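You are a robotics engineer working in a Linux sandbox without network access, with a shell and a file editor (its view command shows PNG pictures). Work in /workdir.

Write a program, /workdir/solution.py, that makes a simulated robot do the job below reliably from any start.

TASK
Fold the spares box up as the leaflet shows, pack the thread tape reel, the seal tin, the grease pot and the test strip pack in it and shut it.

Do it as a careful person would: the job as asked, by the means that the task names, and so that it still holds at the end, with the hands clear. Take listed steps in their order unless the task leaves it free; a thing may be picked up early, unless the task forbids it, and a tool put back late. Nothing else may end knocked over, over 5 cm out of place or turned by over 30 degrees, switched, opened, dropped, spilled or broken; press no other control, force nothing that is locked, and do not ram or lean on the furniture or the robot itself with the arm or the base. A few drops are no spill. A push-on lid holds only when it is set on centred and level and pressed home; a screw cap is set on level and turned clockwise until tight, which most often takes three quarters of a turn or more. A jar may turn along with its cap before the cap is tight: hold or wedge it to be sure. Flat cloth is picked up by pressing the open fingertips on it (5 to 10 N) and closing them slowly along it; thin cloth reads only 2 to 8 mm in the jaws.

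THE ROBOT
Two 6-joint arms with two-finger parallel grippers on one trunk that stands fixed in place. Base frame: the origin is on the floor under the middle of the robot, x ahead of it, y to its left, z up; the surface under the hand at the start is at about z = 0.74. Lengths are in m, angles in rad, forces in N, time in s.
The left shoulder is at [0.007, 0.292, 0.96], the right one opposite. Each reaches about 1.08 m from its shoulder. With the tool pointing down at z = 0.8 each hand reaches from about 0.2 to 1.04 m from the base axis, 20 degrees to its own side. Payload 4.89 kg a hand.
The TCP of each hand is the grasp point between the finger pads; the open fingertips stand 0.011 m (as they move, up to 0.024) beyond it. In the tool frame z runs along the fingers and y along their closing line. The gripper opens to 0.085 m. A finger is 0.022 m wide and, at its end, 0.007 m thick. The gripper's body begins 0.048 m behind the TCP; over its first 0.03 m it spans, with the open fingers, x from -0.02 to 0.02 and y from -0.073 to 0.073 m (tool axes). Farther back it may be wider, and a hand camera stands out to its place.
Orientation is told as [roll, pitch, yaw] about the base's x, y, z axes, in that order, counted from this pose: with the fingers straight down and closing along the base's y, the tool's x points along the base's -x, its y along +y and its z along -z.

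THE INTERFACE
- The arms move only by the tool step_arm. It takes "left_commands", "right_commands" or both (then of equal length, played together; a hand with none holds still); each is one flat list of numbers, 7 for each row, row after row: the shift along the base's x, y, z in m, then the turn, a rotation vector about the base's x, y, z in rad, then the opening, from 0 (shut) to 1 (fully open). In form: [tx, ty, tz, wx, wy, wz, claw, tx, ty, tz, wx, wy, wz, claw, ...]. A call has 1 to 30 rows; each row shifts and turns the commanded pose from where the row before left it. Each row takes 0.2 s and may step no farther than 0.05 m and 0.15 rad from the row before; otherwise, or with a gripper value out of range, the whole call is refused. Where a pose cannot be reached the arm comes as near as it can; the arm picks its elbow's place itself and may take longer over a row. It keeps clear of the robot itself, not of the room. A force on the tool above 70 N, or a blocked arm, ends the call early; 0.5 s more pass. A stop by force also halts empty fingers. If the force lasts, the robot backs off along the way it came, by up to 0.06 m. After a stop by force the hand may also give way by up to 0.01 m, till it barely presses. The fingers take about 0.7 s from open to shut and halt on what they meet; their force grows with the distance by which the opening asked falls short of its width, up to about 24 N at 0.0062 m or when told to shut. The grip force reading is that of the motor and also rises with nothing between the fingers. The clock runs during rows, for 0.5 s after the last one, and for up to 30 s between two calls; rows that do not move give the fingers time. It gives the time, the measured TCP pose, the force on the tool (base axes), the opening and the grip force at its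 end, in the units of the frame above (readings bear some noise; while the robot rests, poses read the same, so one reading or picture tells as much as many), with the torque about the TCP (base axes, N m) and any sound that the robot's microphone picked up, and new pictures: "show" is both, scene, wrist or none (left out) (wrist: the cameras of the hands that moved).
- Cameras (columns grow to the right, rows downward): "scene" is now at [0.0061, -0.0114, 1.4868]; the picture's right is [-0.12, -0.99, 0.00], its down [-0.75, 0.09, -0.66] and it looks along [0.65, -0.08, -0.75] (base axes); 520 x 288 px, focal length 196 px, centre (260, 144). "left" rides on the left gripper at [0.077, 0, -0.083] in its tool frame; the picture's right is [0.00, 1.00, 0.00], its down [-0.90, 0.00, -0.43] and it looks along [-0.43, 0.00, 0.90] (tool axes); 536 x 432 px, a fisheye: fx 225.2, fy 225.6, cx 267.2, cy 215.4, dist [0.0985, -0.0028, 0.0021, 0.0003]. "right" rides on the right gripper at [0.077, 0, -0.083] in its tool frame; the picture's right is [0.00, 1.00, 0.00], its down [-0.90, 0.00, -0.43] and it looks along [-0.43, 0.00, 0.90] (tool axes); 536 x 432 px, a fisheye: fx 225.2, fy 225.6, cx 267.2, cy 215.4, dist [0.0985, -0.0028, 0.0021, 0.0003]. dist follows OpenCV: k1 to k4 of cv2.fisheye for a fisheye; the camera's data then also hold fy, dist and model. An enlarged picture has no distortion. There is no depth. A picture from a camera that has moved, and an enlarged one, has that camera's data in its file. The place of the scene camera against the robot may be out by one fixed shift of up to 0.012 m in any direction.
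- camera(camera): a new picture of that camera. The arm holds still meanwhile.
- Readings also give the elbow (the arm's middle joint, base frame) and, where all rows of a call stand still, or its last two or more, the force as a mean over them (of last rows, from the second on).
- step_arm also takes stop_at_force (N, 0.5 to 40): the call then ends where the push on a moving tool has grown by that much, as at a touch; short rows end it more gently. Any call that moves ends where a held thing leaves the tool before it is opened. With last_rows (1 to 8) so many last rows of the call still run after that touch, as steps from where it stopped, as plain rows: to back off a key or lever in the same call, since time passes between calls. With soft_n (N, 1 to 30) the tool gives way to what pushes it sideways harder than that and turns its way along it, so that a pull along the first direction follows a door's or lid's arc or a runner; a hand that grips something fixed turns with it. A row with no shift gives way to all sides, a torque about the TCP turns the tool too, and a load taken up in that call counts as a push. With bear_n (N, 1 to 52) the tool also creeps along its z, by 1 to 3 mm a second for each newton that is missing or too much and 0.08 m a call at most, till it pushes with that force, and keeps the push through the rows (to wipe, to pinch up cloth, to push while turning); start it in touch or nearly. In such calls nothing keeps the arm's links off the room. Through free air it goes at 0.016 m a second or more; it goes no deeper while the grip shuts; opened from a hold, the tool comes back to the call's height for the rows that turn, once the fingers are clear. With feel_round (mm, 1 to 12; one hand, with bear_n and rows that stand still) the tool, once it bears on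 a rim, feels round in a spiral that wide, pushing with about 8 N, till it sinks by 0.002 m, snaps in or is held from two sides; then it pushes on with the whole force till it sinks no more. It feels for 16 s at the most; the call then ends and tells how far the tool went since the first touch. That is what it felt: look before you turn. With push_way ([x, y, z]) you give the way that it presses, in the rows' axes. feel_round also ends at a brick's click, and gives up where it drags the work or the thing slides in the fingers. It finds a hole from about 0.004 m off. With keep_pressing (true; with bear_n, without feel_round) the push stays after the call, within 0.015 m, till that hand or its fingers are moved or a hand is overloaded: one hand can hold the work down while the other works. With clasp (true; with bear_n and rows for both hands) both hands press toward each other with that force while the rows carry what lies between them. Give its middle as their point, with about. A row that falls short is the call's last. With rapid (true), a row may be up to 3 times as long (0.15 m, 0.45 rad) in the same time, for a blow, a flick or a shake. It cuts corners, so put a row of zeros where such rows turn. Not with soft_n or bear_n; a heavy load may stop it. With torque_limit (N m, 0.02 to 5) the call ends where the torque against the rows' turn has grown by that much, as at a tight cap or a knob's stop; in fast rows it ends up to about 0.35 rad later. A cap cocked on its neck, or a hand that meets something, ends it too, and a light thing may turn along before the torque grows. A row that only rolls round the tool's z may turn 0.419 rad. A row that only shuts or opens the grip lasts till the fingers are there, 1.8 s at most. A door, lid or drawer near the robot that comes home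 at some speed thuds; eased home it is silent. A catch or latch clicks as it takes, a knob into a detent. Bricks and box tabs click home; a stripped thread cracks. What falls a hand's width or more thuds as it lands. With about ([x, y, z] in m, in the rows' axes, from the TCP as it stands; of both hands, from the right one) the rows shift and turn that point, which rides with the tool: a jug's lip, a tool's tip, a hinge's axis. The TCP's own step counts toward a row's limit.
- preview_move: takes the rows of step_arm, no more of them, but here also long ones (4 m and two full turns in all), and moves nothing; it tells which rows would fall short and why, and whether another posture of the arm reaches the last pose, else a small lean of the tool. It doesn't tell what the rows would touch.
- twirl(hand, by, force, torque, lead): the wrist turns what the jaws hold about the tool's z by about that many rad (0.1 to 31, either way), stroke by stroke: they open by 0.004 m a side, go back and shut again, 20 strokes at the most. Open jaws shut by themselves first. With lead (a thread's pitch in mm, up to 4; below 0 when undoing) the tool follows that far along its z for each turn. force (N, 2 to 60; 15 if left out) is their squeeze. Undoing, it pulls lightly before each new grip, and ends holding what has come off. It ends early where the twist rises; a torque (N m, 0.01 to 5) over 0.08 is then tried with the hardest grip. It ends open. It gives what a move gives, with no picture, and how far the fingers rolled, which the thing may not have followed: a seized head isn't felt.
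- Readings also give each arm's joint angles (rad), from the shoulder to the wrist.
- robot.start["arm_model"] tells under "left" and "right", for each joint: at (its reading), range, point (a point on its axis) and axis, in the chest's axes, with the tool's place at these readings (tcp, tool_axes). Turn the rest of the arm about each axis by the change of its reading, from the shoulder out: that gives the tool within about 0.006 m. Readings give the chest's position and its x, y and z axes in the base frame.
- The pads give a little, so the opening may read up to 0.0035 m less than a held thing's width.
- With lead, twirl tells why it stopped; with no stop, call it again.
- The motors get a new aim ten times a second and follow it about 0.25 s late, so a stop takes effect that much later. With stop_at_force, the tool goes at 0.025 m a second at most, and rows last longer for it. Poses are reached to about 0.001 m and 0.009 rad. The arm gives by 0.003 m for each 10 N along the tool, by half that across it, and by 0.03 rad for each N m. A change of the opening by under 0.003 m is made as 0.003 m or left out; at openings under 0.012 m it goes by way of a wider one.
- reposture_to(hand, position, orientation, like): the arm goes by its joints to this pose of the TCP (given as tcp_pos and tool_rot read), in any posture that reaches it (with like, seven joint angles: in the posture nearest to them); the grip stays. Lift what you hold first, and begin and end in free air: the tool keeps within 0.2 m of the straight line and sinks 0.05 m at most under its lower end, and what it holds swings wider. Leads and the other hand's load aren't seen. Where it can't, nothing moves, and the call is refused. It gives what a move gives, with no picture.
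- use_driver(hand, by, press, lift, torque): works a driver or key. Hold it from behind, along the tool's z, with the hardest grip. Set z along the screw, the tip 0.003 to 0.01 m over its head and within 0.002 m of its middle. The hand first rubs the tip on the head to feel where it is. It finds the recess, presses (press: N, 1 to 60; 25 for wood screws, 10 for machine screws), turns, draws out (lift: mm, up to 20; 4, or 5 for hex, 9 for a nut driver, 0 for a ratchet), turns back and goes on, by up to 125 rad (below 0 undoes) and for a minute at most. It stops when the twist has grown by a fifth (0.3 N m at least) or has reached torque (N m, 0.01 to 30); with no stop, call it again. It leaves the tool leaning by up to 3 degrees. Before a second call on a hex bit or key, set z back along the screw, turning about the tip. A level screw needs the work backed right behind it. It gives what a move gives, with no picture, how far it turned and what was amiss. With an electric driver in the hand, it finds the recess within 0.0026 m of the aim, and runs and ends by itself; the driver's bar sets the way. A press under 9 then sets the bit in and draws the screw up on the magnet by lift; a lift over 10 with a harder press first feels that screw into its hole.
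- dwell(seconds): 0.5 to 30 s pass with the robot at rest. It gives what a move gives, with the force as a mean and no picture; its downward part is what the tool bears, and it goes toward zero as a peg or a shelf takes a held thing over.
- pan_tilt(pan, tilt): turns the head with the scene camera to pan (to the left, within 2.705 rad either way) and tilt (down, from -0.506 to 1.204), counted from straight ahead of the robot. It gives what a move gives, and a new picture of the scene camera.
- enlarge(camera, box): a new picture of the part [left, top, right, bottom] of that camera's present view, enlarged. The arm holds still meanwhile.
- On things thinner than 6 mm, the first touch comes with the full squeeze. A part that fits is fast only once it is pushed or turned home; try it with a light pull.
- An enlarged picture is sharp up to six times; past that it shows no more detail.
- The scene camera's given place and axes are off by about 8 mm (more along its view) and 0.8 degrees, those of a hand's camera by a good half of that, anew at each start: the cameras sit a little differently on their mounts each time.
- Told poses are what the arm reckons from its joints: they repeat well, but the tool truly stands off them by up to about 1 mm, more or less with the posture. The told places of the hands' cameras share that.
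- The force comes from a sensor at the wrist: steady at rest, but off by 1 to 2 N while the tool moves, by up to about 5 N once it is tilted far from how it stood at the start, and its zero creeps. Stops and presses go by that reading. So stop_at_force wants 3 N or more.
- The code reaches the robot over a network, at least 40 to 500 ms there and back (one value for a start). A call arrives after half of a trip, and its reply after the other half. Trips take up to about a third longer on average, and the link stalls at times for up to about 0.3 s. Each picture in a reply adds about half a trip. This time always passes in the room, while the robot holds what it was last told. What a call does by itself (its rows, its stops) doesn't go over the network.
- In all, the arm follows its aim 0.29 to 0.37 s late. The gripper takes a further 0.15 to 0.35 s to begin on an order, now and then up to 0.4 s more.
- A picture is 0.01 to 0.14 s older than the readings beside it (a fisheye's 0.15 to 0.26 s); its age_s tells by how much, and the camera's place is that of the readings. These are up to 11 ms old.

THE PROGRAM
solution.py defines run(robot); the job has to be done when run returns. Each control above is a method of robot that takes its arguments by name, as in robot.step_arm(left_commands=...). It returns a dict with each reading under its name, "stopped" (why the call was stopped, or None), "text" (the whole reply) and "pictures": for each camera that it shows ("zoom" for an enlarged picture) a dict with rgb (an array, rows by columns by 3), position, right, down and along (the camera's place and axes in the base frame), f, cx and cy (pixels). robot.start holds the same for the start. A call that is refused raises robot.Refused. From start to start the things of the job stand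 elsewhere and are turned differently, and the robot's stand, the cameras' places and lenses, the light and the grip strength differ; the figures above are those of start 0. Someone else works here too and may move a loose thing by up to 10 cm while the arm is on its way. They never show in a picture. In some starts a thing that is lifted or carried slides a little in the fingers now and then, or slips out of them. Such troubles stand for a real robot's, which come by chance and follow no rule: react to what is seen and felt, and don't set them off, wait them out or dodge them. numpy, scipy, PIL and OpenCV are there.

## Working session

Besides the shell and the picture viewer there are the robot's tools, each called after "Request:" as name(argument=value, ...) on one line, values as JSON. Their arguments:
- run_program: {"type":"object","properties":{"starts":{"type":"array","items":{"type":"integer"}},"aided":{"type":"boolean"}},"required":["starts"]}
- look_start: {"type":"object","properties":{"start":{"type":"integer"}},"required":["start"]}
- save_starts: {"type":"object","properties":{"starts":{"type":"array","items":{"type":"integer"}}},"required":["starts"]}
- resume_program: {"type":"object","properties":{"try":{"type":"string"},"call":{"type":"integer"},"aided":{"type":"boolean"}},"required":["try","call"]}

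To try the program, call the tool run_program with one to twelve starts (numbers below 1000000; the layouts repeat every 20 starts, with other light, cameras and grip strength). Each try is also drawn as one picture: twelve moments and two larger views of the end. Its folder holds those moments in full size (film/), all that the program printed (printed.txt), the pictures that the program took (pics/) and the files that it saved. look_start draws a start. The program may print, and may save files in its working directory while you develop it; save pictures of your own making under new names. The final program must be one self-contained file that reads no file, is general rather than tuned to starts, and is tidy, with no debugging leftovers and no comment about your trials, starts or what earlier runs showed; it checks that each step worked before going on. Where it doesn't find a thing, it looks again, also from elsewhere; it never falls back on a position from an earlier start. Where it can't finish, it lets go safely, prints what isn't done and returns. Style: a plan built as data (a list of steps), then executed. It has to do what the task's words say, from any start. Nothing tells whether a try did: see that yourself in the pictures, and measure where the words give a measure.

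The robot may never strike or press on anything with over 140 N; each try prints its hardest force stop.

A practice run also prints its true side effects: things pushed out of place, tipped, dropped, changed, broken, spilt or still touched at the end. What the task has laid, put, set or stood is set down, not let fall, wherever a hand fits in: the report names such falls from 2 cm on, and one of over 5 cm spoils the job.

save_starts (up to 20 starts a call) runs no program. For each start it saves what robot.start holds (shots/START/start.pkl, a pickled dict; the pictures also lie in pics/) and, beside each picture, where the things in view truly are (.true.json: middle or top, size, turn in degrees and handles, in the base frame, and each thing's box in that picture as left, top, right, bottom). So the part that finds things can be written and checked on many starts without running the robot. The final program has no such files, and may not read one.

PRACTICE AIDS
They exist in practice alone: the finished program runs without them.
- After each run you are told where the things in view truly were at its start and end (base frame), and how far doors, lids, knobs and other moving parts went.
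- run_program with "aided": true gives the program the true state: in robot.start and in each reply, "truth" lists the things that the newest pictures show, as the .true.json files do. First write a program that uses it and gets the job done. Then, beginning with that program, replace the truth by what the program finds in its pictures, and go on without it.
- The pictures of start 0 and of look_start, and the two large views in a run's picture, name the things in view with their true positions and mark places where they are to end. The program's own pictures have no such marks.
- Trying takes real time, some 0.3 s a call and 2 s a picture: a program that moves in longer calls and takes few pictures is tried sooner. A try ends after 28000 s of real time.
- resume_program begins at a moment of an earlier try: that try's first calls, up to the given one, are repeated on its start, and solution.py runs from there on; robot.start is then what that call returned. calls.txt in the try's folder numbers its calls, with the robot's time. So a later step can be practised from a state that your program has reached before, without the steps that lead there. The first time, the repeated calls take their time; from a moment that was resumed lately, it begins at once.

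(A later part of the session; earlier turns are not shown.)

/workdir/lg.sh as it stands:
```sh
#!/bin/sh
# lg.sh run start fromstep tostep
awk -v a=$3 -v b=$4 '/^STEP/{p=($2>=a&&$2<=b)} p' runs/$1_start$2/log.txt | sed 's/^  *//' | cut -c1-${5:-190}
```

Request:
run_program(starts=[200,201,202,203,209,215,216,217,218,219], aided=true)

```text
start 200: the program ran to its end; ended at 716 s after 385 calls; force stops 0; side effects: none; picture: runs/053_start200/film.png
truly, at the start (base frame, m): spares box middle [0.702, 0.007, 0.741], turned -17.0 degrees; thread tape reel middle [0.588, -0.274, 0.752], turned -86.0 degrees; spares box inside top [0.703, 0.009, 0.743], turned -17.0 degrees; seal tin middle [0.595, -0.368, 0.753], turned -86.0 degrees; grease pot middle [0.688, -0.267, 0.753], turned -86.0 degrees; test strip pack middle [0.7, -0.361, 0.752], turned -86.0 degrees; spares box left side middle [0.602, 0.038, 0.741], turned to -0.0 degrees (shut 90.0, open 0.0); spares box left back ear middle [0.63, 0.129, 0.741], turned to 0.0 degrees (shut 90.0, open 0.0); spares box left front ear middle [0.573, -0.055, 0.741], turned to -0.0 degrees (shut 90.0, open 0.0); spares box back wall middle [0.73, 0.098, 0.741], turned to -0.0 degrees (shut 90.0, open 0.0); spares box left lid wing middle [0.667, 0.215, 0.741], turned to 0.0 degrees (shut 90.0, open 0.0); spares box front wall middle [0.674, -0.084, 0.741], turned to -0.0 degrees (shut 90.0, open 0.0); spares box wall top middle [0.666, -0.109, 0.741], turned to -0.0 degrees (shut 90.0, open 0.0); goods tray middle [0.662, -0.319, 0.745], turned -86.0 degrees; spares box inner wall middle [0.659, -0.135, 0.741], turned to 0.0 degrees (shut 90.0, open 0.0); spares box lid middle [0.757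, 0.185, 0.741], turned to 0.0 degrees (shut 90.0, open 0.0)
truly, at the end (base frame, m): spares box middle [0.614, 0.085, 0.741], turned -2.0 degrees; spares box wall top middle [0.612, 0.016, 0.789], turned to 90.4 degrees (shut 90.0, open 0.0); spares box front wall middle [0.612, 0.013, 0.765], turned to 89.4 degrees (shut 90.0, open 0.0); spares box inner wall middle [0.612, 0.02, 0.765], turned to 88.8 degrees (shut 90.0, open 0.0); spares box lid flap middle [0.612, 0.024, 0.765], turned to 85.4 degrees (shut 90.0, open 0.0); spares box left front ear middle [0.56, 0.018, 0.765], turned to 89.6 degrees (shut 90.0, open 0.0); spares box lid middle [0.614, 0.092, 0.786], turned to 94.3 degrees (shut 90.0, open 0.0); spares box left side middle [0.532, 0.087, 0.765], turned to 89.6 degrees (shut 90.0, open 0.0); spares box left lid wing middle [0.538, 0.091, 0.768], turned to 93.4 degrees (shut 90.0, open 0.0); spares box right side middle [0.696, 0.082, 0.765], turned to 89.7 degrees (shut 90.0, open 0.0); spares box right lid wing middle [0.69, 0.087, 0.769], turned to 94.2 degrees (shut 90.0, open 0.0); goods tray middle [0.662, -0.319, 0.745], turned -86.0 degrees; red tea towel middle [0.836, 0.475, 0.762], its own corners [[0.877, 0.457, 0.741], [0.931, 0.388, 0.784], [0.776, 0.451, 0.741], [0.837, 0.592, 0.741]], 21% lying open; spares box back wall middle [0.616, 0.157, 0.765], turned to 87.5 degrees (shut 90.0, open 0.0); box leaflet middle [1.057, -0.081, 0.873], turned -80.0 degrees
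truly, parts that move: spares box left side turns from 90 (shut) to 0 (open) degrees: -0 at the start, -0 to 146.3 on the way, 89.6 at the end; spares box left back ear turns from 90 (shut) to 0 (open) degrees: 0 at the start, -27.9 to 157.9 on the way, 89.4 at the end; spares box left front ear turns from 90 (shut) to 0 (open) degrees: -0 at the start, -27.9 to 141.7 on the way, 89.6 at the end; spares box back wall turns from 90 (shut) to 0 (open) degrees: -0 at the start, -0.4 to 90.7 on the way, 87.5 at the end; spares box left lid wing turns from 90 (shut) to 0 (open) degrees: 0 at the start, 0 to 166 on the way, 93.4 at the end; spares box front wall turns from 90 (shut) to 0 (open) degrees: -0 at the start, -0 to 90.6 on the way, 89.4 at the end; spares box wall top turns from 90 (shut) to 0 (open) degrees: -0 at the start, -0 to 92 on the way, 90.4 at the end; spares box inner wall turns from 90 (shut) to 0 (open) degrees: 0 at the start, 0 to 122.7 on the way, 88.8 at the end
pack the test strip pack: the test strip pack is not in the hand
done 707

start 201: the program ran to its end; ended at 650 s after 394 calls; force stops 0; side effects: none; picture: runs/053_start201/film.png
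truly, at the start (base frame, m): spares box middle [0.584, -0.009, 0.741], turned -71.0 degrees; thread tape reel middle [0.595, -0.389, 0.752], turned -34.0 degrees; spares box inside top [0.586, -0.008, 0.743], turned -71.0 degrees; seal tin middle [0.674, -0.442, 0.753], turned -34.0 degrees; grease pot middle [0.651, -0.306, 0.753], turned -34.0 degrees; test strip pack middle [0.732, -0.355, 0.752], turned -34.0 degrees; spares box left side middle [0.549, 0.09, 0.741], turned to -0.0 degrees (shut 90.0, open 0.0); spares box left back ear middle [0.639, 0.122, 0.741], turned to 0.0 degrees (shut 90.0, open 0.0); spares box left front ear middle [0.458, 0.058, 0.741], turned to -0.0 degrees (shut 90.0, open 0.0); spares box back wall middle [0.674, 0.023, 0.741], turned to -0.0 degrees (shut 90.0, open 0.0); spares box front wall middle [0.495, -0.041, 0.741], turned to -0.0 degrees (shut 90.0, open 0.0); spares box wall top middle [0.469, -0.049, 0.741], turned to -0.0 degrees (shut 90.0, open 0.0); goods tray middle [0.676, -0.359, 0.745], turned -34.0 degrees; spares box inner wall middle [0.444, -0.058, 0.741], turned to 0.0 degrees (shut 90.0, open 0.0); spares box left lid wing middle [0.73, 0.143, 0.741], turned to 0.0 degrees (shut 90.0, open 0.0); spares box right side middle [0.619, -0.108, 0.741], turned to -0.0 degrees (shut 90.0, open 0.0)
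truly, at the end (base frame, m): spares box middle [0.6, 0.024, 0.741], turned 1.0 degrees; spares box wall top middle [0.601, -0.045, 0.788], turned to 93.1 degrees (shut 90.0, open 0.0); spares box front wall middle [0.601, -0.048, 0.765], turned to 89.4 degrees (shut 90.0, open 0.0); spares box inner wall middle [0.601, -0.041, 0.765], turned to 86.0 degrees (shut 90.0, open 0.0); spares box lid flap middle [0.601, -0.037, 0.765], turned to 85.3 degrees (shut 90.0, open 0.0); spares box lid middle [0.599, 0.031, 0.786], turned to 94.4 degrees (shut 90.0, open 0.0); goods tray middle [0.676, -0.359, 0.745], turned -34.0 degrees; spares box left side middle [0.518, 0.022, 0.765], turned to 89.7 degrees (shut 90.0, open 0.0); spares box right side middle [0.681, 0.025, 0.765], turned to 89.7 degrees (shut 90.0, open 0.0); spares box left lid wing middle [0.523, 0.027, 0.768], turned to 92.3 degrees (shut 90.0, open 0.0); spares box back wall middle [0.598, 0.096, 0.765], turned to 87.6 degrees (shut 90.0, open 0.0); red tea towel middle [0.786, 0.476, 0.762], its own corners [[0.826, 0.458, 0.741], [0.881, 0.389, 0.784], [0.726, 0.451, 0.741], [0.786, 0.593, 0.741]], 21% lying open; box leaflet middle [0.994, 0.025, 0.873], turned -91.0 degrees
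truly, parts that move: spares box left side turns from 90 (shut) to 0 (open) degrees: -0 at the start, -0 to 144.5 on the way, 89.7 at the end; spares box left back ear turns from 90 (shut) to 0 (open) degrees: 0 at the start, -23.2 to 162.9 on the way, 91 at the end; spares box left front ear turns from 90 (shut) to 0 (open) degrees: -0 at the start, -23.3 to 140.3 on the way, 89.6 at the end; spares box back wall turns from 90 (shut) to 0 (open) degrees: -0 at the start, -0.3 to 90.7 on the way, 87.6 at the end; spares box front wall turns from 90 (shut) to 0 (open) degrees: -0 at the start, -0 to 90.6 on the way, 89.4 at the end; spares box wall top turns from 90 (shut) to 0 (open) degrees: -0 at the start, -0 to 95 on the way, 93.1 at the end; spares box inner wall turns from 90 (shut) to 0 (open) degrees: 0 at the start, 0 to 125.5 on the way, 86 at the end; spares box left lid wing turns from 90 (shut) to 0 (open) degrees: 0 at the start, 0 to 167.5 on the way, 92.3 at the end
pack the seal tin: the seal tin is not in the hand
done 642

start 202: the program ran to its end; ended at 269 s after 196 calls; force stops 0; side effects: none; picture: runs/053_start202/film.png
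truly, at the start (base frame, m): spares box middle [0.604, -0.03, 0.741], turned -102.0 degrees; thread tape reel middle [0.752, -0.375, 0.752], turned 89.0 degrees; spares box inside top [0.605, -0.031, 0.743], turned -102.0 degrees; seal tin middle [0.754, -0.28, 0.753], turned 89.0 degrees; grease pot middle [0.652, -0.373, 0.753], turned 89.0 degrees; test strip pack middle [0.649, -0.278, 0.752], turned 89.0 degrees; spares box front wall middle [0.511, -0.01, 0.741], turned to -0.0 degrees (shut 90.0, open 0.0); spares box wall top middle [0.484, -0.005, 0.741], turned to -0.0 degrees (shut 90.0, open 0.0); spares box inner wall middle [0.458, 0.001, 0.741], turned to 0.0 degrees (shut 90.0, open 0.0); spares box left side middle [0.626, 0.072, 0.741], turned to -0.0 degrees (shut 90.0, open 0.0); spares box left front ear middle [0.53, 0.093, 0.741], turned to -0.0 degrees (shut 90.0, open 0.0); spares box right side middle [0.582, -0.133, 0.741], turned to -0.0 degrees (shut 90.0, open 0.0); spares box right front ear middle [0.487, -0.113, 0.741], turned to -0.0 degrees (shut 90.0, open 0.0); spares box back wall middle [0.697, -0.05, 0.741], turned to -0.0 degrees (shut 90.0, open 0.0); spares box left back ear middle [0.718, 0.052, 0.741], turned to 0.0 degrees (shut 90.0, open 0.0); spares box right back ear middle [0.674, -0.153, 0.741], turned to 0.0 degrees (shut 90.0, open 0.0)
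truly, at the end (base frame, m): spares box middle [0.599, 0.071, 0.742], turned -3.0 degrees; thread tape reel middle [0.752, -0.375, 0.752], turned 89.0 degrees; spares box inside top [0.599, 0.073, 0.743], turned -3.0 degrees; seal tin middle [0.754, -0.28, 0.753], turned 89.0 degrees; grease pot middle [0.652, -0.373, 0.753], turned 89.0 degrees; test strip pack middle [0.649, -0.278, 0.752], turned 89.0 degrees; spares box inner wall middle [0.591, -0.078, 0.742], turned to -0.0 degrees (shut 90.0, open 0.0); spares box wall top middle [0.593, -0.051, 0.742], turned to 0.4 degrees (shut 90.0, open 0.0); spares box front wall middle [0.594, -0.024, 0.742], turned to 0.2 degrees (shut 90.0, open 0.0); spares box left front ear middle [0.503, -0.021, 0.764], turned to -10.9 degrees (shut 90.0, open 0.0); spares box lid flap middle [0.614, 0.341, 0.742], turned to 0.1 degrees (shut 90.0, open 0.0); spares box right front ear middle [0.696, -0.032, 0.753], turned to -2.3 degrees (shut 90.0, open 0.0); spares box lid middle [0.609, 0.256, 0.742], turned to -0.0 degrees (shut 90.0, open 0.0); spares box left lid wing middle [0.515, 0.264, 0.742], turned to 0.3 degrees (shut 90.0, open 0.0); spares box right lid wing middle [0.704, 0.254, 0.742], turned to 0.5 degrees (shut 90.0, open 0.0); spares box left side middle [0.514, 0.075, 0.765], turned to 81.0 degrees (shut 90.0, open 0.0)
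truly, parts that move: spares box front wall turns from 90 (shut) to 0 (open) degrees: -0 at the start, -0.1 to 0.2 on the way, 0.2 at the end; spares box wall top turns from 90 (shut) to 0 (open) degrees: -0 at the start, -0 to 0.5 on the way, 0.4 at the end; spares box inner wall turns from 90 (shut) to 0 (open) degrees: 0 at the start, 0 to 0 on the way, -0 at the end; spares box left side turns from 90 (shut) to 0 (open) degrees: -0 at the start, -0 to 145.8 on the way, 81 at the end; spares box left front ear turns from 90 (shut) to 0 (open) degrees: -0 at the start, -27 to 0.1 on the way, -10.9 at the end; spares box right side turns from 90 (shut) to 0 (open) degrees: -0 at the start, -0 to 144.4 on the way, 31.3 at the end; spares box right front ear turns from 90 (shut) to 0 (open) degrees: -0 at the start, -22.9 to 0.1 on the way, -2.3 at the end; spares box back wall turns from 90 (shut) to 0 (open) degrees: -0 at the start, -0.2 to 0.1 on the way, 0 at the end
fold the far front ear in: the far front ear stands at 6 degrees
fold the far front ear in: the far front ear stands at 6 degrees
fold the far front ear in: the far front ear stands at 6 degrees
fold the far front ear in: the far front ear stands at 6 degrees
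FAILED fold the far front ear in

start 203: the program ran to its end; ended at 594 s after 400 calls; force stops 1, the hardest at 70 N; side effects: none; picture: runs/053_start203/film.png
truly, at the start (base frame, m): spares box middle [0.681, -0.074, 0.741], turned -59.0 degrees; thread tape reel middle [0.72, -0.333, 0.752], turned 179.0 degrees; spares box inside top [0.682, -0.073, 0.743], turned -59.0 degrees; seal tin middle [0.625, -0.331, 0.753], turned 179.0 degrees; grease pot middle [0.718, -0.433, 0.753], turned 179.0 degrees; test strip pack middle [0.623, -0.435, 0.752], turned 179.0 degrees; spares box left side middle [0.626, 0.016, 0.741], turned to -0.0 degrees (shut 90.0, open 0.0); spares box left front ear middle [0.543, -0.034, 0.741], turned to -0.0 degrees (shut 90.0, open 0.0); spares box left back ear middle [0.707, 0.065, 0.741], turned to 0.0 degrees (shut 90.0, open 0.0); spares box front wall middle [0.599, -0.123, 0.741], turned to -0.0 degrees (shut 90.0, open 0.0); spares box wall top middle [0.576, -0.137, 0.741], turned to -0.0 degrees (shut 90.0, open 0.0); spares box inner wall middle [0.553, -0.151, 0.741], turned to 0.0 degrees (shut 90.0, open 0.0); spares box back wall middle [0.762, -0.025, 0.741], turned to -0.0 degrees (shut 90.0, open 0.0); spares box left lid wing middle [0.793, 0.104, 0.741], turned to 0.0 degrees (shut 90.0, open 0.0); spares box lid middle [0.839, 0.022, 0.741], turned to 0.0 degrees (shut 90.0, open 0.0); spares box right side middle [0.735, -0.164, 0.741], turned to -0.0 degrees (shut 90.0, open 0.0)
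truly, at the end (base frame, m): spares box middle [0.623, 0.006, 0.741], turned 1.0 degrees; spares box wall top middle [0.624, -0.063, 0.788], turned to 93.1 degrees (shut 90.0, open 0.0); spares box front wall middle [0.624, -0.066, 0.765], turned to 89.4 degrees (shut 90.0, open 0.0); spares box inner wall middle [0.624, -0.059, 0.765], turned to 86.0 degrees (shut 90.0, open 0.0); spares box lid flap middle [0.624, -0.055, 0.765], turned to 85.4 degrees (shut 90.0, open 0.0); spares box lid middle [0.623, 0.012, 0.786], turned to 94.3 degrees (shut 90.0, open 0.0); spares box left side middle [0.541, 0.004, 0.765], turned to 89.7 degrees (shut 90.0, open 0.0); spares box left lid wing middle [0.547, 0.008, 0.768], turned to 92.8 degrees (shut 90.0, open 0.0); spares box right side middle [0.704, 0.008, 0.765], turned to 89.7 degrees (shut 90.0, open 0.0); goods tray middle [0.669, -0.402, 0.745], turned 179.0 degrees; spares box back wall middle [0.621, 0.078, 0.765], turned to 87.6 degrees (shut 90.0, open 0.0); red tea towel middle [0.886, 0.476, 0.762], its own corners [[0.926, 0.458, 0.741], [0.981, 0.389, 0.784], [0.826, 0.451, 0.741], [0.886, 0.593, 0.741]], 21% lying open
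truly, parts that move: spares box left side turns from 90 (shut) to 0 (open) degrees: -0 at the start, -0 to 145.4 on the way, 89.7 at the end; spares box left front ear turns from 90 (shut) to 0 (open) degrees: -0 at the start, -25.8 to 140.9 on the way, 89.6 at the end; spares box left back ear turns from 90 (shut) to 0 (open) degrees: 0 at the start, -25.8 to 159 on the way, 90.9 at the end; spares box front wall turns from 90 (shut) to 0 (open) degrees: -0 at the start, -0 to 90.6 on the way, 89.4 at the end; spares box wall top turns from 90 (shut) to 0 (open) degrees: -0 at the start, -0 to 95 on the way, 93.1 at the end; spares box inner wall turns from 90 (shut) to 0 (open) degrees: 0 at the start, 0 to 122.8 on the way, 86 at the end; spares box back wall turns from 90 (shut) to 0 (open) degrees: -0 at the start, -0.8 to 90.8 on the way, 87.6 at the end; spares box left lid wing turns from 90 (shut) to 0 (open) degrees: 0 at the start, 0 to 167.3 on the way, 92.8 at the end
fold the far side: stopped in row 4 (right hand): the force on the tool passed its limit at 70 N (the readings are from after the stop); the commanded pose is now the measured one
done 586

start 209: the program ran to its end; ended at 641 s after 417 calls; force stops 0; side effects: none; picture: runs/053_start209/film.png
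truly, at the start (base frame, m): spares box middle [0.627, 0.001, 0.741], turned 0.0 degrees; thread tape reel middle [0.667, -0.489, 0.752], turned 63.0 degrees; spares box inside top [0.627, 0.002, 0.743], turned 0.0 degrees; seal tin middle [0.709, -0.404, 0.753], turned 63.0 degrees; grease pot middle [0.577, -0.445, 0.753], turned 63.0 degrees; test strip pack middle [0.615, -0.357, 0.752], turned 63.0 degrees; spares box left front ear middle [0.522, -0.096, 0.741], turned to -0.0 degrees (shut 90.0, open 0.0); spares box left side middle [0.522, 0.001, 0.741], turned to -0.0 degrees (shut 90.0, open 0.0); spares box front wall middle [0.627, -0.095, 0.741], turned to -0.0 degrees (shut 90.0, open 0.0); spares box wall top middle [0.627, -0.121, 0.741], turned to -0.0 degrees (shut 90.0, open 0.0); spares box inner wall middle [0.626, -0.148, 0.741], turned to 0.0 degrees (shut 90.0, open 0.0); spares box left back ear middle [0.523, 0.096, 0.741], turned to 0.0 degrees (shut 90.0, open 0.0); spares box back wall middle [0.628, 0.096, 0.741], turned to -0.0 degrees (shut 90.0, open 0.0); spares box right front ear middle [0.732, -0.097, 0.741], turned to -0.0 degrees (shut 90.0, open 0.0); spares box right side middle [0.732, 0.0, 0.741], turned to -0.0 degrees (shut 90.0, open 0.0); spares box right back ear middle [0.732, 0.095, 0.741], turned to 0.0 degrees (shut 90.0, open 0.0)
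truly, at the end (base frame, m): spares box middle [0.617, -0.015, 0.741], turned 3.0 degrees; spares box wall top middle [0.62, -0.083, 0.788], turned to 92.1 degrees (shut 90.0, open 0.0); spares box front wall middle [0.62, -0.086, 0.765], turned to 89.4 degrees (shut 90.0, open 0.0); spares box inner wall middle [0.62, -0.079, 0.765], turned to 87.1 degrees (shut 90.0, open 0.0); spares box lid flap middle [0.62, -0.075, 0.764], turned to 85.2 degrees (shut 90.0, open 0.0); spares box lid middle [0.616, -0.008, 0.786], turned to 94.5 degrees (shut 90.0, open 0.0); goods tray middle [0.627, -0.413, 0.745], turned 63.0 degrees; spares box left side middle [0.535, -0.019, 0.765], turned to 89.7 degrees (shut 90.0, open 0.0); spares box left lid wing middle [0.54, -0.014, 0.768], turned to 92.6 degrees (shut 90.0, open 0.0); spares box right side middle [0.698, -0.01, 0.765], turned to 89.7 degrees (shut 90.0, open 0.0); spares box back wall middle [0.613, 0.058, 0.765], turned to 87.6 degrees (shut 90.0, open 0.0); red tea towel middle [0.836, 0.476, 0.762], its own corners [[0.876, 0.458, 0.741], [0.931, 0.389, 0.784], [0.776, 0.451, 0.741], [0.836, 0.593, 0.741]], 21% lying open; box leaflet middle [1.005, -0.048, 0.873], turned -89.0 degrees
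truly, parts that move: spares box left front ear turns from 90 (shut) to 0 (open) degrees: -0 at the start, -23.8 to 142 on the way, 89.6 at the end; spares box left side turns from 90 (shut) to 0 (open) degrees: -0 at the start, -0 to 144.7 on the way, 89.7 at the end; spares box front wall turns from 90 (shut) to 0 (open) degrees: -0 at the start, -0 to 90.6 on the way, 89.4 at the end; spares box wall top turns from 90 (shut) to 0 (open) degrees: -0 at the start, -0 to 95 on the way, 92.1 at the end; spares box inner wall turns from 90 (shut) to 0 (open) degrees: 0 at the start, -0.1 to 125.2 on the way, 87.1 at the end; spares box left back ear turns from 90 (shut) to 0 (open) degrees: 0 at the start, -23.8 to 162.1 on the way, 91.1 at the end; spares box back wall turns from 90 (shut) to 0 (open) degrees: -0 at the start, -0.3 to 90.7 on the way, 87.6 at the end; spares box right front ear turns from 90 (shut) to 0 (open) degrees: -0 at the start, -19.1 to 139.1 on the way, 89.6 at the end
pack the seal tin: the seal tin is not in the hand
pack the seal tin: the seal tin is not in the hand
done 634

start 215: the program ran to its end; ended at 626 s after 388 calls; force stops 0; side effects: none; picture: runs/053_start215/film.png
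truly, at the start (base frame, m): spares box middle [0.62, 0.108, 0.741], turned 7.0 degrees; thread tape reel middle [0.555, -0.369, 0.752], turned -25.0 degrees; spares box inside top [0.62, 0.11, 0.743], turned 7.0 degrees; seal tin middle [0.641, -0.41, 0.753], turned -25.0 degrees; grease pot middle [0.598, -0.279, 0.753], turned -25.0 degrees; test strip pack middle [0.686, -0.315, 0.752], turned -25.0 degrees; spares box left side middle [0.516, 0.095, 0.741], turned to -0.0 degrees (shut 90.0, open 0.0); spares box left front ear middle [0.528, -0.001, 0.741], turned to -0.0 degrees (shut 90.0, open 0.0); spares box front wall middle [0.632, 0.014, 0.741], turned to -0.0 degrees (shut 90.0, open 0.0); spares box left back ear middle [0.505, 0.189, 0.741], turned to 0.0 degrees (shut 90.0, open 0.0); spares box back wall middle [0.609, 0.203, 0.741], turned to -0.0 degrees (shut 90.0, open 0.0); spares box wall top middle [0.636, -0.013, 0.741], turned to -0.0 degrees (shut 90.0, open 0.0); spares box inner wall middle [0.639, -0.039, 0.741], turned to 0.0 degrees (shut 90.0, open 0.0); spares box right side middle [0.725, 0.121, 0.741], turned to -0.0 degrees (shut 90.0, open 0.0); spares box right front ear middle [0.737, 0.025, 0.741], turned to -0.0 degrees (shut 90.0, open 0.0); spares box left lid wing middle [0.503, 0.283, 0.741], turned to 0.0 degrees (shut 90.0, open 0.0)
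truly, at the end (base frame, m): spares box middle [0.603, 0.042, 0.741], turned 3.0 degrees; spares box wall top middle [0.607, -0.027, 0.788], turned to 93.1 degrees (shut 90.0, open 0.0); spares box front wall middle [0.607, -0.03, 0.765], turned to 89.4 degrees (shut 90.0, open 0.0); spares box inner wall middle [0.606, -0.023, 0.765], turned to 86.1 degrees (shut 90.0, open 0.0); spares box lid flap middle [0.606, -0.018, 0.764], turned to 85.0 degrees (shut 90.0, open 0.0); goods tray middle [0.63, -0.328, 0.745], turned -25.0 degrees; spares box lid middle [0.603, 0.049, 0.786], turned to 94.7 degrees (shut 90.0, open 0.0); spares box left side middle [0.522, 0.038, 0.765], turned to 89.7 degrees (shut 90.0, open 0.0); spares box right side middle [0.685, 0.046, 0.765], turned to 89.7 degrees (shut 90.0, open 0.0); spares box left lid wing middle [0.527, 0.043, 0.768], turned to 92.6 degrees (shut 90.0, open 0.0); spares box back wall middle [0.6, 0.114, 0.765], turned to 87.7 degrees (shut 90.0, open 0.0); red tea towel middle [0.836, 0.525, 0.762], its own corners [[0.877, 0.507, 0.741], [0.931, 0.438, 0.784], [0.776, 0.501, 0.741], [0.837, 0.642, 0.741]], 21% lying open
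truly, parts that move: spares box left side turns from 90 (shut) to 0 (open) degrees: -0 at the start, -0 to 146.7 on the way, 89.7 at the end; spares box left front ear turns from 90 (shut) to 0 (open) degrees: -0 at the start, -27.9 to 141.5 on the way, 89.6 at the end; spares box front wall turns from 90 (shut) to 0 (open) degrees: -0 at the start, -0 to 90.7 on the way, 89.4 at the end; spares box left back ear turns from 90 (shut) to 0 (open) degrees: 0 at the start, -27.9 to 162.2 on the way, 91.3 at the end; spares box back wall turns from 90 (shut) to 0 (open) degrees: -0 at the start, -0.3 to 90.8 on the way, 87.7 at the end; spares box wall top turns from 90 (shut) to 0 (open) degrees: -0 at the start, -0 to 95 on the way, 93.1 at the end; spares box inner wall turns from 90 (shut) to 0 (open) degrees: 0 at the start, 0 to 123.7 on the way, 86.1 at the end; spares box right side turns from 90 (shut) to 0 (open) degrees: -0 at the start, -0 to 143.4 on the way, 89.7 at the end
pack the seal tin: the fingers came down on something by the seal tin
done 618

start 216: the program ran to its end; ended at 636 s after 367 calls; force stops 0; side effects: none; picture: runs/053_start216/film.png
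truly, at the start (base frame, m): spares box middle [0.762, 0.096, 0.741], turned 20.0 degrees; thread tape reel middle [0.648, -0.197, 0.752], turned -132.0 degrees; spares box inside top [0.761, 0.098, 0.743], turned 20.0 degrees; seal tin middle [0.585, -0.268, 0.753], turned -132.0 degrees; grease pot middle [0.723, -0.264, 0.753], turned -132.0 degrees; test strip pack middle [0.663, -0.338, 0.752], turned -132.0 degrees; goods tray middle [0.667, -0.281, 0.745], turned -132.0 degrees; spares box left back ear middle [0.631, 0.149, 0.741], turned to 0.0 degrees (shut 90.0, open 0.0); spares box left lid wing middle [0.608, 0.24, 0.741], turned to 0.0 degrees (shut 90.0, open 0.0); spares box left side middle [0.663, 0.06, 0.741], turned to -0.0 degrees (shut 90.0, open 0.0); spares box back wall middle [0.729, 0.185, 0.741], turned to -0.0 degrees (shut 90.0, open 0.0); spares box lid middle [0.698, 0.27, 0.741], turned to 0.0 degrees (shut 90.0, open 0.0); spares box left front ear middle [0.697, -0.032, 0.741], turned to -0.0 degrees (shut 90.0, open 0.0); spares box lid flap middle [0.668, 0.35, 0.741], turned to 0.0 degrees (shut 90.0, open 0.0); spares box front wall middle [0.795, 0.007, 0.741], turned to -0.0 degrees (shut 90.0, open 0.0); spares box wall top middle [0.804, -0.019, 0.741], turned to -0.0 degrees (shut 90.0, open 0.0)
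truly, at the end (base frame, m): spares box middle [0.631, 0.123, 0.741], turned 2.0 degrees; spares box wall top middle [0.633, 0.054, 0.788], turned to 92.8 degrees (shut 90.0, open 0.0); spares box front wall middle [0.634, 0.051, 0.765], turned to 89.4 degrees (shut 90.0, open 0.0); spares box inner wall middle [0.633, 0.058, 0.765], turned to 86.3 degrees (shut 90.0, open 0.0); spares box lid flap middle [0.633, 0.062, 0.764], turned to 85.1 degrees (shut 90.0, open 0.0); spares box left front ear middle [0.581, 0.052, 0.765], turned to 89.6 degrees (shut 90.0, open 0.0); spares box lid middle [0.631, 0.13, 0.786], turned to 94.6 degrees (shut 90.0, open 0.0); spares box left side middle [0.549, 0.119, 0.765], turned to 89.7 degrees (shut 90.0, open 0.0); spares box right side middle [0.712, 0.126, 0.765], turned to 89.7 degrees (shut 90.0, open 0.0); spares box left lid wing middle [0.555, 0.124, 0.768], turned to 92.8 degrees (shut 90.0, open 0.0); goods tray middle [0.667, -0.281, 0.745], turned -132.0 degrees; spares box back wall middle [0.628, 0.195, 0.765], turned to 87.6 degrees (shut 90.0, open 0.0); red tea towel middle [0.886, 0.525, 0.762], its own corners [[0.927, 0.507, 0.741], [0.981, 0.438, 0.784], [0.826, 0.501, 0.741], [0.887, 0.642, 0.741]], 21% lying open
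truly, parts that move: spares box left back ear turns from 90 (shut) to 0 (open) degrees: 0 at the start, -26.7 to 159.1 on the way, 90.6 at the end; spares box left lid wing turns from 90 (shut) to 0 (open) degrees: 0 at the start, 0 to 165.7 on the way, 92.8 at the end; spares box left side turns from 90 (shut) to 0 (open) degrees: -0 at the start, -0 to 145.7 on the way, 89.7 at the end; spares box back wall turns from 90 (shut) to 0 (open) degrees: -0 at the start, -0.3 to 90.7 on the way, 87.6 at the end; spares box lid turns from 90 (shut) to 0 (open) degrees: 0 at the start, 0 to 94.6 on the way, 94.6 at the end; spares box left front ear turns from 90 (shut) to 0 (open) degrees: -0 at the start, -26.7 to 144 on the way, 89.6 at the end; spares box lid flap turns from 90 (shut) to 0 (open) degrees: 0 at the start, 0 to 116.8 on the way, 85.1 at the end; spares box front wall turns from 90 (shut) to 0 (open) degrees: -0 at the start, -0 to 90.7 on the way, 89.4 at the end
done 628

start 217: the program ran to its end; ended at 714 s after 405 calls; force stops 0; side effects: none; picture: runs/053_start217/film.png
truly, at the start (base frame, m): spares box middle [0.785, -0.015, 0.741], turned 41.0 degrees; thread tape reel middle [0.715, -0.282, 0.752], turned -135.0 degrees; spares box inside top [0.783, -0.013, 0.743], turned 41.0 degrees; seal tin middle [0.648, -0.349, 0.753], turned -135.0 degrees; grease pot middle [0.786, -0.352, 0.753], turned -135.0 degrees; test strip pack middle [0.722, -0.423, 0.752], turned -135.0 degrees; spares box left lid wing middle [0.59, 0.067, 0.741], turned to 0.0 degrees (shut 90.0, open 0.0); spares box lid flap middle [0.608, 0.191, 0.741], turned to 0.0 degrees (shut 90.0, open 0.0); spares box lid middle [0.664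, 0.126, 0.741], turned to 0.0 degrees (shut 90.0, open 0.0); spares box left back ear middle [0.643, -0.011, 0.741], turned to 0.0 degrees (shut 90.0, open 0.0); spares box back wall middle [0.723, 0.058, 0.741], turned to -0.0 degrees (shut 90.0, open 0.0); spares box right lid wing middle [0.734, 0.19, 0.741], turned to 0.0 degrees (shut 90.0, open 0.0); spares box left side middle [0.705, -0.083, 0.741], turned to -0.0 degrees (shut 90.0, open 0.0); spares box right back ear middle [0.803, 0.126, 0.741], turned to 0.0 degrees (shut 90.0, open 0.0); goods tray middle [0.729, -0.367, 0.745], turned -135.0 degrees; spares box right side middle [0.864, 0.054, 0.741], turned to -0.0 degrees (shut 90.0, open 0.0)
truly, at the end (base frame, m): spares box middle [0.663, 0.059, 0.741], turned 2.0 degrees; spares box wall top middle [0.665, -0.01, 0.788], turned to 93.0 degrees (shut 90.0, open 0.0); spares box front wall middle [0.665, -0.013, 0.765], turned to 89.4 degrees (shut 90.0, open 0.0); spares box inner wall middle [0.665, -0.006, 0.765], turned to 86.2 degrees (shut 90.0, open 0.0); spares box lid flap middle [0.665, -0.002, 0.765], turned to 85.4 degrees (shut 90.0, open 0.0); spares box lid middle [0.663, 0.065, 0.786], turned to 94.3 degrees (shut 90.0, open 0.0); spares box right lid wing middle [0.738, 0.065, 0.769], turned to 97.1 degrees (shut 90.0, open 0.0); spares box left side middle [0.582, 0.056, 0.765], turned to 89.7 degrees (shut 90.0, open 0.0); spares box right side middle [0.745, 0.061, 0.765], turned to 89.7 degrees (shut 90.0, open 0.0); spares box left lid wing middle [0.587, 0.061, 0.768], turned to 92.7 degrees (shut 90.0, open 0.0); goods tray middle [0.729, -0.367, 0.745], turned -135.0 degrees; spares box back wall middle [0.661, 0.131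, 0.765], turned to 87.6 degrees (shut 90.0, open 0.0); red tea towel middle [0.936, 0.526, 0.762], its own corners [[0.976, 0.508, 0.741], [1.031, 0.439, 0.784], [0.876, 0.501, 0.741], [0.936, 0.643, 0.741]], 21% lying open
truly, parts that move: spares box left lid wing turns from 90 (shut) to 0 (open) degrees: 0 at the start, 0 to 167.4 on the way, 92.7 at the end; spares box lid flap turns from 90 (shut) to 0 (open) degrees: 0 at the start, 0 to 117 on the way, 85.4 at the end; spares box lid turns from 90 (shut) to 0 (open) degrees: 0 at the start, 0 to 94.3 on the way, 94.3 at the end; spares box left back ear turns from 90 (shut) to 0 (open) degrees: 0 at the start, -21.5 to 162.8 on the way, 91.1 at the end; spares box back wall turns from 90 (shut) to 0 (open) degrees: -0 at the start, -0.3 to 90.8 on the way, 87.6 at the end; spares box right lid wing turns from 90 (shut) to 0 (open) degrees: 0 at the start, 0 to 165.5 on the way, 97.1 at the end; spares box left side turns from 90 (shut) to 0 (open) degrees: -0 at the start, -0 to 143.8 on the way, 89.7 at the end; spares box right back ear turns from 90 (shut) to 0 (open) degrees: 0 at the start, -18.6 to 160 on the way, 91.2 at the end
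pack the test strip pack: the fingers came down on something by the test strip pack
done 706

start 218: the program ran to its end; ended at 689 s after 444 calls; force stops 0; side effects: none; picture: runs/053_start218/film.png
truly, at the start (base frame, m): spares box middle [0.698, -0.012, 0.741], turned -66.0 degrees; thread tape reel middle [0.744, -0.413, 0.752], turned 67.0 degrees; spares box inside top [0.7, -0.012, 0.743], turned -66.0 degrees; seal tin middle [0.781, -0.325, 0.753], turned 67.0 degrees; grease pot middle [0.652, -0.373, 0.753], turned 67.0 degrees; test strip pack middle [0.685, -0.284, 0.752], turned 67.0 degrees; spares box left front ear middle [0.567, 0.045, 0.741], turned to -0.0 degrees (shut 90.0, open 0.0); spares box left side middle [0.656, 0.084, 0.741], turned to -0.0 degrees (shut 90.0, open 0.0); spares box front wall middle [0.611, -0.051, 0.741], turned to -0.0 degrees (shut 90.0, open 0.0); spares box wall top middle [0.586, -0.061, 0.741], turned to -0.0 degrees (shut 90.0, open 0.0); spares box inner wall middle [0.562, -0.072, 0.741], turned to 0.0 degrees (shut 90.0, open 0.0); spares box left back ear middle [0.743, 0.122, 0.741], turned to 0.0 degrees (shut 90.0, open 0.0); goods tray middle [0.699, -0.339, 0.745], turned 67.0 degrees; spares box back wall middle [0.786, 0.026, 0.741], turned to -0.0 degrees (shut 90.0, open 0.0); spares box right front ear middle [0.651, -0.148, 0.741], turned to -0.0 degrees (shut 90.0, open 0.0); spares box left lid wing middle [0.833, 0.15, 0.741], turned to 0.0 degrees (shut 90.0, open 0.0)
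truly, at the end (base frame, m): spares box middle [0.618, -0.018, 0.741], turned -1.0 degrees; thread tape reel middle [0.589, -0.004, 0.751], turned 81.0 degrees; spares box inside top [0.618, -0.017, 0.743], turned -1.0 degrees; seal tin middle [0.589, -0.053, 0.752], turned 58.0 degrees; grease pot middle [0.66, -0.004, 0.752], turned 58.0 degrees; test strip pack middle [0.658, -0.049, 0.751], turned 89.0 degrees; spares box wall top middle [0.617, -0.087, 0.788], turned to 92.5 degrees (shut 90.0, open 0.0); spares box front wall middle [0.617, -0.09, 0.765], turned to 89.4 degrees (shut 90.0, open 0.0); spares box inner wall middle [0.617, -0.083, 0.765], turned to 86.6 degrees (shut 90.0, open 0.0); goods tray middle [0.699, -0.339, 0.745], turned 67.0 degrees; spares box lid middle [0.62, 0.067, 0.843], turned to 51.1 degrees (shut 90.0, open 0.0); spares box left side middle [0.537, -0.017, 0.765], turned to 89.7 degrees (shut 90.0, open 0.0); spares box right side middle [0.7, -0.02, 0.765], turned to 89.5 degrees (shut 90.0, open 0.0); spares box lid flap middle [0.619, 0.034, 0.911], turned to 69.8 degrees (shut 90.0, open 0.0); spares box right lid wing middle [0.694, 0.049, 0.842], turned to 97.2 degrees (shut 90.0, open 0.0); spares box left lid wing middle [0.543, 0.051, 0.842], turned to 93.0 degrees (shut 90.0, open 0.0)
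truly, parts that move: spares box left front ear turns from 90 (shut) to 0 (open) degrees: -0 at the start, -24.5 to 141.6 on the way, 89.6 at the end; spares box left side turns from 90 (shut) to 0 (open) degrees: -0 at the start, -0 to 144.9 on the way, 89.7 at the end; spares box front wall turns from 90 (shut) to 0 (open) degrees: -0 at the start, -0.1 to 90.6 on the way, 89.4 at the end; spares box wall top turns from 90 (shut) to 0 (open) degrees: -0 at the start, -0 to 95.1 on the way, 92.5 at the end; spares box inner wall turns from 90 (shut) to 0 (open) degrees: 0 at the start, 0 to 122.5 on the way, 86.6 at the end; spares box left back ear turns from 90 (shut) to 0 (open) degrees: 0 at the start, -24.5 to 163.5 on the way, 91.4 at the end; spares box back wall turns from 90 (shut) to 0 (open) degrees: -0 at the start, -0.2 to 91.7 on the way, 74.7 at the end; spares box right front ear turns from 90 (shut) to 0 (open) degrees: -0 at the start, -19.5 to 139.2 on the way, 89.6 at the end
shut the lid: the lid did not go home
shut the lid: the lid did not go home
shut the lid: the box does not look as it should
shut the lid: the lid stands at 74 degrees
FAILED shut the lid

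start 219: the program ran to its end; ended at 567 s after 382 calls; force stops 0; side effects: none; picture: runs/053_start219/film.png
truly, at the start (base frame, m): spares box middle [0.613, 0.031, 0.741], turned -111.0 degrees; thread tape reel middle [0.694, -0.401, 0.752], turned 28.0 degrees; spares box inside top [0.614, 0.031, 0.743], turned -111.0 degrees; seal tin middle [0.778, -0.357, 0.753], turned 28.0 degrees; grease pot middle [0.648, -0.312, 0.753], turned 28.0 degrees; test strip pack middle [0.73, -0.264, 0.752], turned 28.0 degrees; spares box left side middle [0.651, 0.129, 0.741], turned to -0.0 degrees (shut 90.0, open 0.0); spares box back wall middle [0.702, -0.003, 0.741], turned to -0.0 degrees (shut 90.0, open 0.0); spares box left back ear middle [0.739, 0.095, 0.741], turned to 0.0 degrees (shut 90.0, open 0.0); spares box front wall middle [0.524, 0.066, 0.741], turned to -0.0 degrees (shut 90.0, open 0.0); spares box left front ear middle [0.56, 0.164, 0.741], turned to -0.0 degrees (shut 90.0, open 0.0); spares box right side middle [0.575, -0.067, 0.741], turned to -0.0 degrees (shut 90.0, open 0.0); spares box wall top middle [0.499, 0.075, 0.741], turned to -0.0 degrees (shut 90.0, open 0.0); spares box right back ear middle [0.663, -0.101, 0.741], turned to 0.0 degrees (shut 90.0, open 0.0); spares box inner wall middle [0.474, 0.085, 0.741], turned to 0.0 degrees (shut 90.0, open 0.0); spares box lid middle [0.785, -0.036, 0.741], turned to 0.0 degrees (shut 90.0, open 0.0)
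truly, at the end (base frame, m): spares box middle [0.605, 0.048, 0.741], turned 0.0 degrees; spares box wall top middle [0.604, -0.021, 0.788], turned to 93.0 degrees (shut 90.0, open 0.0); spares box front wall middle [0.604, -0.024, 0.765], turned to 89.4 degrees (shut 90.0, open 0.0); spares box inner wall middle [0.604, -0.017, 0.765], turned to 86.2 degrees (shut 90.0, open 0.0); spares box lid flap middle [0.604, -0.013, 0.765], turned to 85.3 degrees (shut 90.0, open 0.0); spares box left front ear middle [0.552, -0.021, 0.765], turned to 89.6 degrees (shut 90.0, open 0.0); spares box lid middle [0.605, 0.054, 0.786], turned to 94.4 degrees (shut 90.0, open 0.0); goods tray middle [0.706, -0.316, 0.745], turned 28.0 degrees; spares box left side middle [0.523, 0.048, 0.765], turned to 89.8 degrees (shut 90.0, open 0.0); spares box right lid wing middle [0.679, 0.052, 0.768], turned to 98.2 degrees (shut 90.0, open 0.0); spares box right side middle [0.686, 0.047, 0.765], turned to 89.7 degrees (shut 90.0, open 0.0); spares box left lid wing middle [0.528, 0.053, 0.768], turned to 92.4 degrees (shut 90.0, open 0.0); spares box back wall middle [0.605, 0.12, 0.765], turned to 87.7 degrees (shut 90.0, open 0.0); red tea towel middle [0.836, 0.476, 0.762], its own corners [[0.876, 0.458, 0.741], [0.931, 0.389, 0.784], [0.776, 0.451, 0.741], [0.836, 0.593, 0.741]], 21% lying open
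truly, parts that move: spares box left side turns from 90 (shut) to 0 (open) degrees: -0 at the start, -0 to 146.5 on the way, 89.8 at the end; spares box back wall turns from 90 (shut) to 0 (open) degrees: -0 at the start, -0.3 to 90.8 on the way, 87.7 at the end; spares box left back ear turns from 90 (shut) to 0 (open) degrees: 0 at the start, -27.9 to 162.4 on the way, 91.4 at the end; spares box front wall turns from 90 (shut) to 0 (open) degrees: -0 at the start, -0 to 90.6 on the way, 89.4 at the end; spares box left front ear turns from 90 (shut) to 0 (open) degrees: -0 at the start, -27.9 to 140.8 on the way, 89.6 at the end; spares box right side turns from 90 (shut) to 0 (open) degrees: -0 at the start, -0 to 141.8 on the way, 89.7 at the end; spares box wall top turns from 90 (shut) to 0 (open) degrees: -0 at the start, -0 to 95.1 on the way, 93 at the end; spares box right back ear turns from 90 (shut) to 0 (open) degrees: 0 at the start, -15.8 to 163 on the way, 91.6 at the end
done 560
```

```bash
cd /workdir; ./lg.sh 053 202 4 7 170 | head -40
```

```text
STEP 4 fold the far side #64 t77
#67 L[147.5,7.2,0.3] F[-2,-1,5] o0.0
#68 L[139.4,8.2,0.6] F[19,-1,1] o0.0
#69 L[138.2,9.1,0.4] F[21,2,2] o0.0
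#70 L[137.7,9.4,2.5] F[23,3,0] o0.0
#71 L[124.4,9.2,33.5] F[13,2,6] o0.0
look[0.49, 0.54] #76 at 599 68 -3 err -1.4 -1.0 -0.2 RS=19 LFE=-11(0) LBE=-11(0)
#78 L[66.3,22.7,23.6] F[9,0,6] o0.0
look[0.55, 0.57] #82 at 599 68 -3 err -0.0 -1.2 0.0 RS=84 LFE=-11(0) RFE=-8(0) LBE=-11(0) RBE=-8(0)
STEP 5 fold the far back ear in #82 t107
look[0.53, 0.6] #88 at 600 68 -3 err -0.8 -1.3 0.1 RS=80 LFE=-11(0) RFE=-8(0) LBE~0 RBE=92
STEP 6 fold the near back ear in #88 t119
look[0.49, 0.56] #94 at 600 68 -3 err -2.4 -1.1 -0.1 LS=81 LFE=-11(0) RFE=-8(0) LBE=94
STEP 7 fold the far front ear in #94 t131
look[0.66, 0.68] #99 at 598 67 -3 err -0.0 -0.7 -0.2 LFE=-11(0) RFE=-8(0)
#101 L[-2.4,22.0,8.4] F[-3,-1,39] o0.0
#102 L[-2.4,21.9,8.3] F[-1,-3,44] o0.0
look[0.55, 0.58] #105 at 599 67 -3 err -0.6 -0.7 -0.1 LFE=-11(0) RFE~0
| 106 stopped in row 7 (right hand): the held thing left the tool; the commanded pose is now the measured one
look[0.47, 0.49] #112 at 599 68 -3 err 0.2 -1.1 -0.2 RS=33(80) LFE~0 RFE=-2(6)
#116 L[-2.9,22.1,8.7] F[1,-2,6] o0.0
look[0.54, 0.58] #121 at 599 68 -3 err -0.5 -0.5 0.0 RS~80 LFE=-11(0) RFE=-2(6)
look[0.55, 0.57] #125 at 599 68 -3 err -0.3 -0.7 -0.1 RS=34(76) LFE=-11(0) RFE~6
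#127 L[-2.1,22.5,8.4] F[-3,-1,41] o0.0
#128 L[-2.0,22.5,8.5] F[-1,-3,46] o0.0
look[0.45, 0.48] #131 at 599 68 -3 err -0.2 -0.7 -0.0 RS=34(77) LFE=-11(0)
look[0.47, 0.49] #137 at 599 68 -3 err -0.2 -0.7 -0.2 RS=32(78) LFE~0 RFE=-2(6)
#141 L[-2.1,22.6,9.1] F[1,-1,4] o0.0
look[0.54, 0.59] #146 at 599 68 -3 err -0.8 -0.3 0.0 RS~78 LFE=-11(0) RFE=-2(6)
look[0.56, 0.59] #150 at 599 68 -3 err -0.5 -0.5 -0.1 RS=32(76) LFE=-11(0) RFE~6
#152 L[-2.2,23.0,8.2] F[-4,-1,44] o0.0
#153 L[-2.2,23.0,8.2] F[-4,-1,44] o0.0
look[0.47, 0.49] #156 at 599 68 -3 err -0.3 -0.5 -0.1 RS=33(77) LFE=-11(0)
look[0.48, 0.51] #162 at 599 68 -3 err -0.0 -0.5 -0.2 RS=31(78) LFE~0 RFE=-2(6)
#166 L[-2.4,23.7,8.9] F[-1,-2,6] o0.0
look[0.56, 0.59] #171 at 599 69 -3 err -0.3 -0.4 -0.0 RS~77 LFE=-11(0)
look[0.57, 0.59] #175 at 599 69 -3 err -0.4 -0.5 -0.1 RS=32(75) LFE=-11(0)
#177 L[-1.8,23.8,8.3] F[-4,-2,44] o0.0
#178 L[-1.8,23.9,8.3] F[-4,-2,46] o0.0
look[0.47, 0.48] #181 at 599 69 -3 err 0.0 -0.5 -0.1 RS=32(75) LFE=-11(0)
```

```bash
cd /workdir && ./lg.sh 053 218 16 20 130 | grep -E "item"; ./lg.sh 053 218 21 21 150 | head -42
```

```text
item [-31. -24.  12.] tilt 0 yaw 67.0 seen err [-0. -3.]
item [ 39. -21.  11.] tilt 0 yaw 91.0 seen err [-1. -0.]
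item [-30.  32.  11.] tilt 0 yaw 67.0 seen err [-0. -3.]
item [34. 33. 12.] tilt 0 yaw 67.0 seen err [-0. -3.]
STEP 21 shut the lid #351 t534
#352 box0,1 LID=0 FL=70
look[0.35, 0.42] #355 at 621 49 1 err 0.1 -1.6 -0.5
#356 box-0,2 LID=0 FL=70
#357 box-0,1 BW=91 LID=5
#358 L[-0.3,36.6,65.1] F[-1,3,3] o0.0 box-0,-1 BW=91 LID=68 FL=70
#359 box-0,-1 BW=91 LID=67 FL=70
look[0.47, 0.55] #362 at 621 46 1 err -0.0 -2.5 -0.9 LFE~97 RFE~83 RBE=96 BW=91 LID=67
#363 R[0.1,-59.9,68.3] F[-1,-3,0] o51.7g0 box0,3 BW=90 LID=67 FL=117
#364 L[-0.5,38.9,61.8] F[-2,4,9] o0.0 box0,3 BW=91 LID=75 FL=112
#365 box0,2 BW=91 LID=80 FL=97
| 366 stopped in row 12 (right hand): the force on the tool changed by as much as was asked; the commanded pose now lies on the row's line, as far alo
#366 R[0.2,-49.2,64.8] F[-2,0,3] o51.7g0 box0,2 BW=90 LID=82 FL=96
#367 box0,2 BW=90 LID=82 FL=96
#368 box0,2 BW=90 LID=82 FL=96
#369 box0,2 BW=89 LID=83 FL=95
#370 L[-0.5,38.4,59.2] F[-1,1,3] o0.0 box0,2 BW=88 LID=83 FL=94
#371 box0,2 BW=73 LID=58 FL=70
#372 box0,2 LID=49 FL=70
look[0.19, 0.39] #375 at 621 45 0 err -0.9 -0.9 0.2 LFE=90(97) RFE=90(83) LBE~93 RBE~91 BW~59 LID=49(37) FL=70(83)
#376 box1,1 FL=70
look[0.35, 0.4] #379 at 621 45 0 err -0.1 0.2 0.4 RFE=90(80) BW~57 LID~41 RW~101 FL=70(63)
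#380 box0,-0 BW=51
#381 L[-0.1,84.3,42.4] F[-3,3,8] o0.0 box0,-1 BW=84 LID=47 FL=70
#382 L[-0.3,36.4,64.6] F[-2,1,2] o0.0 box1,-0 BW=91 LID=70 FL=70
#383 box1,-0 BW=90 LID=70 FL=70
look[0.39, 0.59] #386 at 622 45 0 err -0.1 -2.3 -0.2 LFE~98 RFE~80 RBE=93 BW=90 LID=70
#387 R[0.3,-61.4,64.8] F[-1,-3,0] o51.2g0 box0,2 BW=89 LID=71 FL=112
#388 L[-1.4,38.0,61.4] F[-2,2,6] o0.0 R[0.1,-66.4,49.0] F[1,-2,-1] o51.7g0 box0,2 BW=89 LID=78 FL=106
#389 box0,2 BW=90 LID=80 FL=96
| 390 stopped in row 13 (right hand): the force on the tool changed by as much as was asked; the commanded pose now lies on the row's line, as far alo
#390 R[0.4,-51.1,60.9] F[-1,0,4] o51.2g2 box0,2 BW=89 LID=85 FL=93
#391 box0,2 BW=89 LID=85 FL=93
#392 box0,2 BW=89 LID=85 FL=93
#393 box0,1 BW=88 LID=86 FL=92
#394 box0,1 BW=87 LID=86 FL=92
#395 box0,1 BW=87 LID=85 FL=91
#396 box0,1 LID=85 FL=91
look[0.29, 0.57] #399 at 622 44 0 err -0.3 2.5 -0.0 LFE=90(98) RFE=90(80) RBE~89 BW~87 LID=85 FL=91(87)
#401 box0,-3 LID=85 FL=91
look[0.44, 0.5] #404 at 622 44 0 err -0.3 -0.3 0.0 LFE=90(98) RFE=90(80) BW~84 FL=91(63)
#405 box0,1 LID=85 FL=91
```

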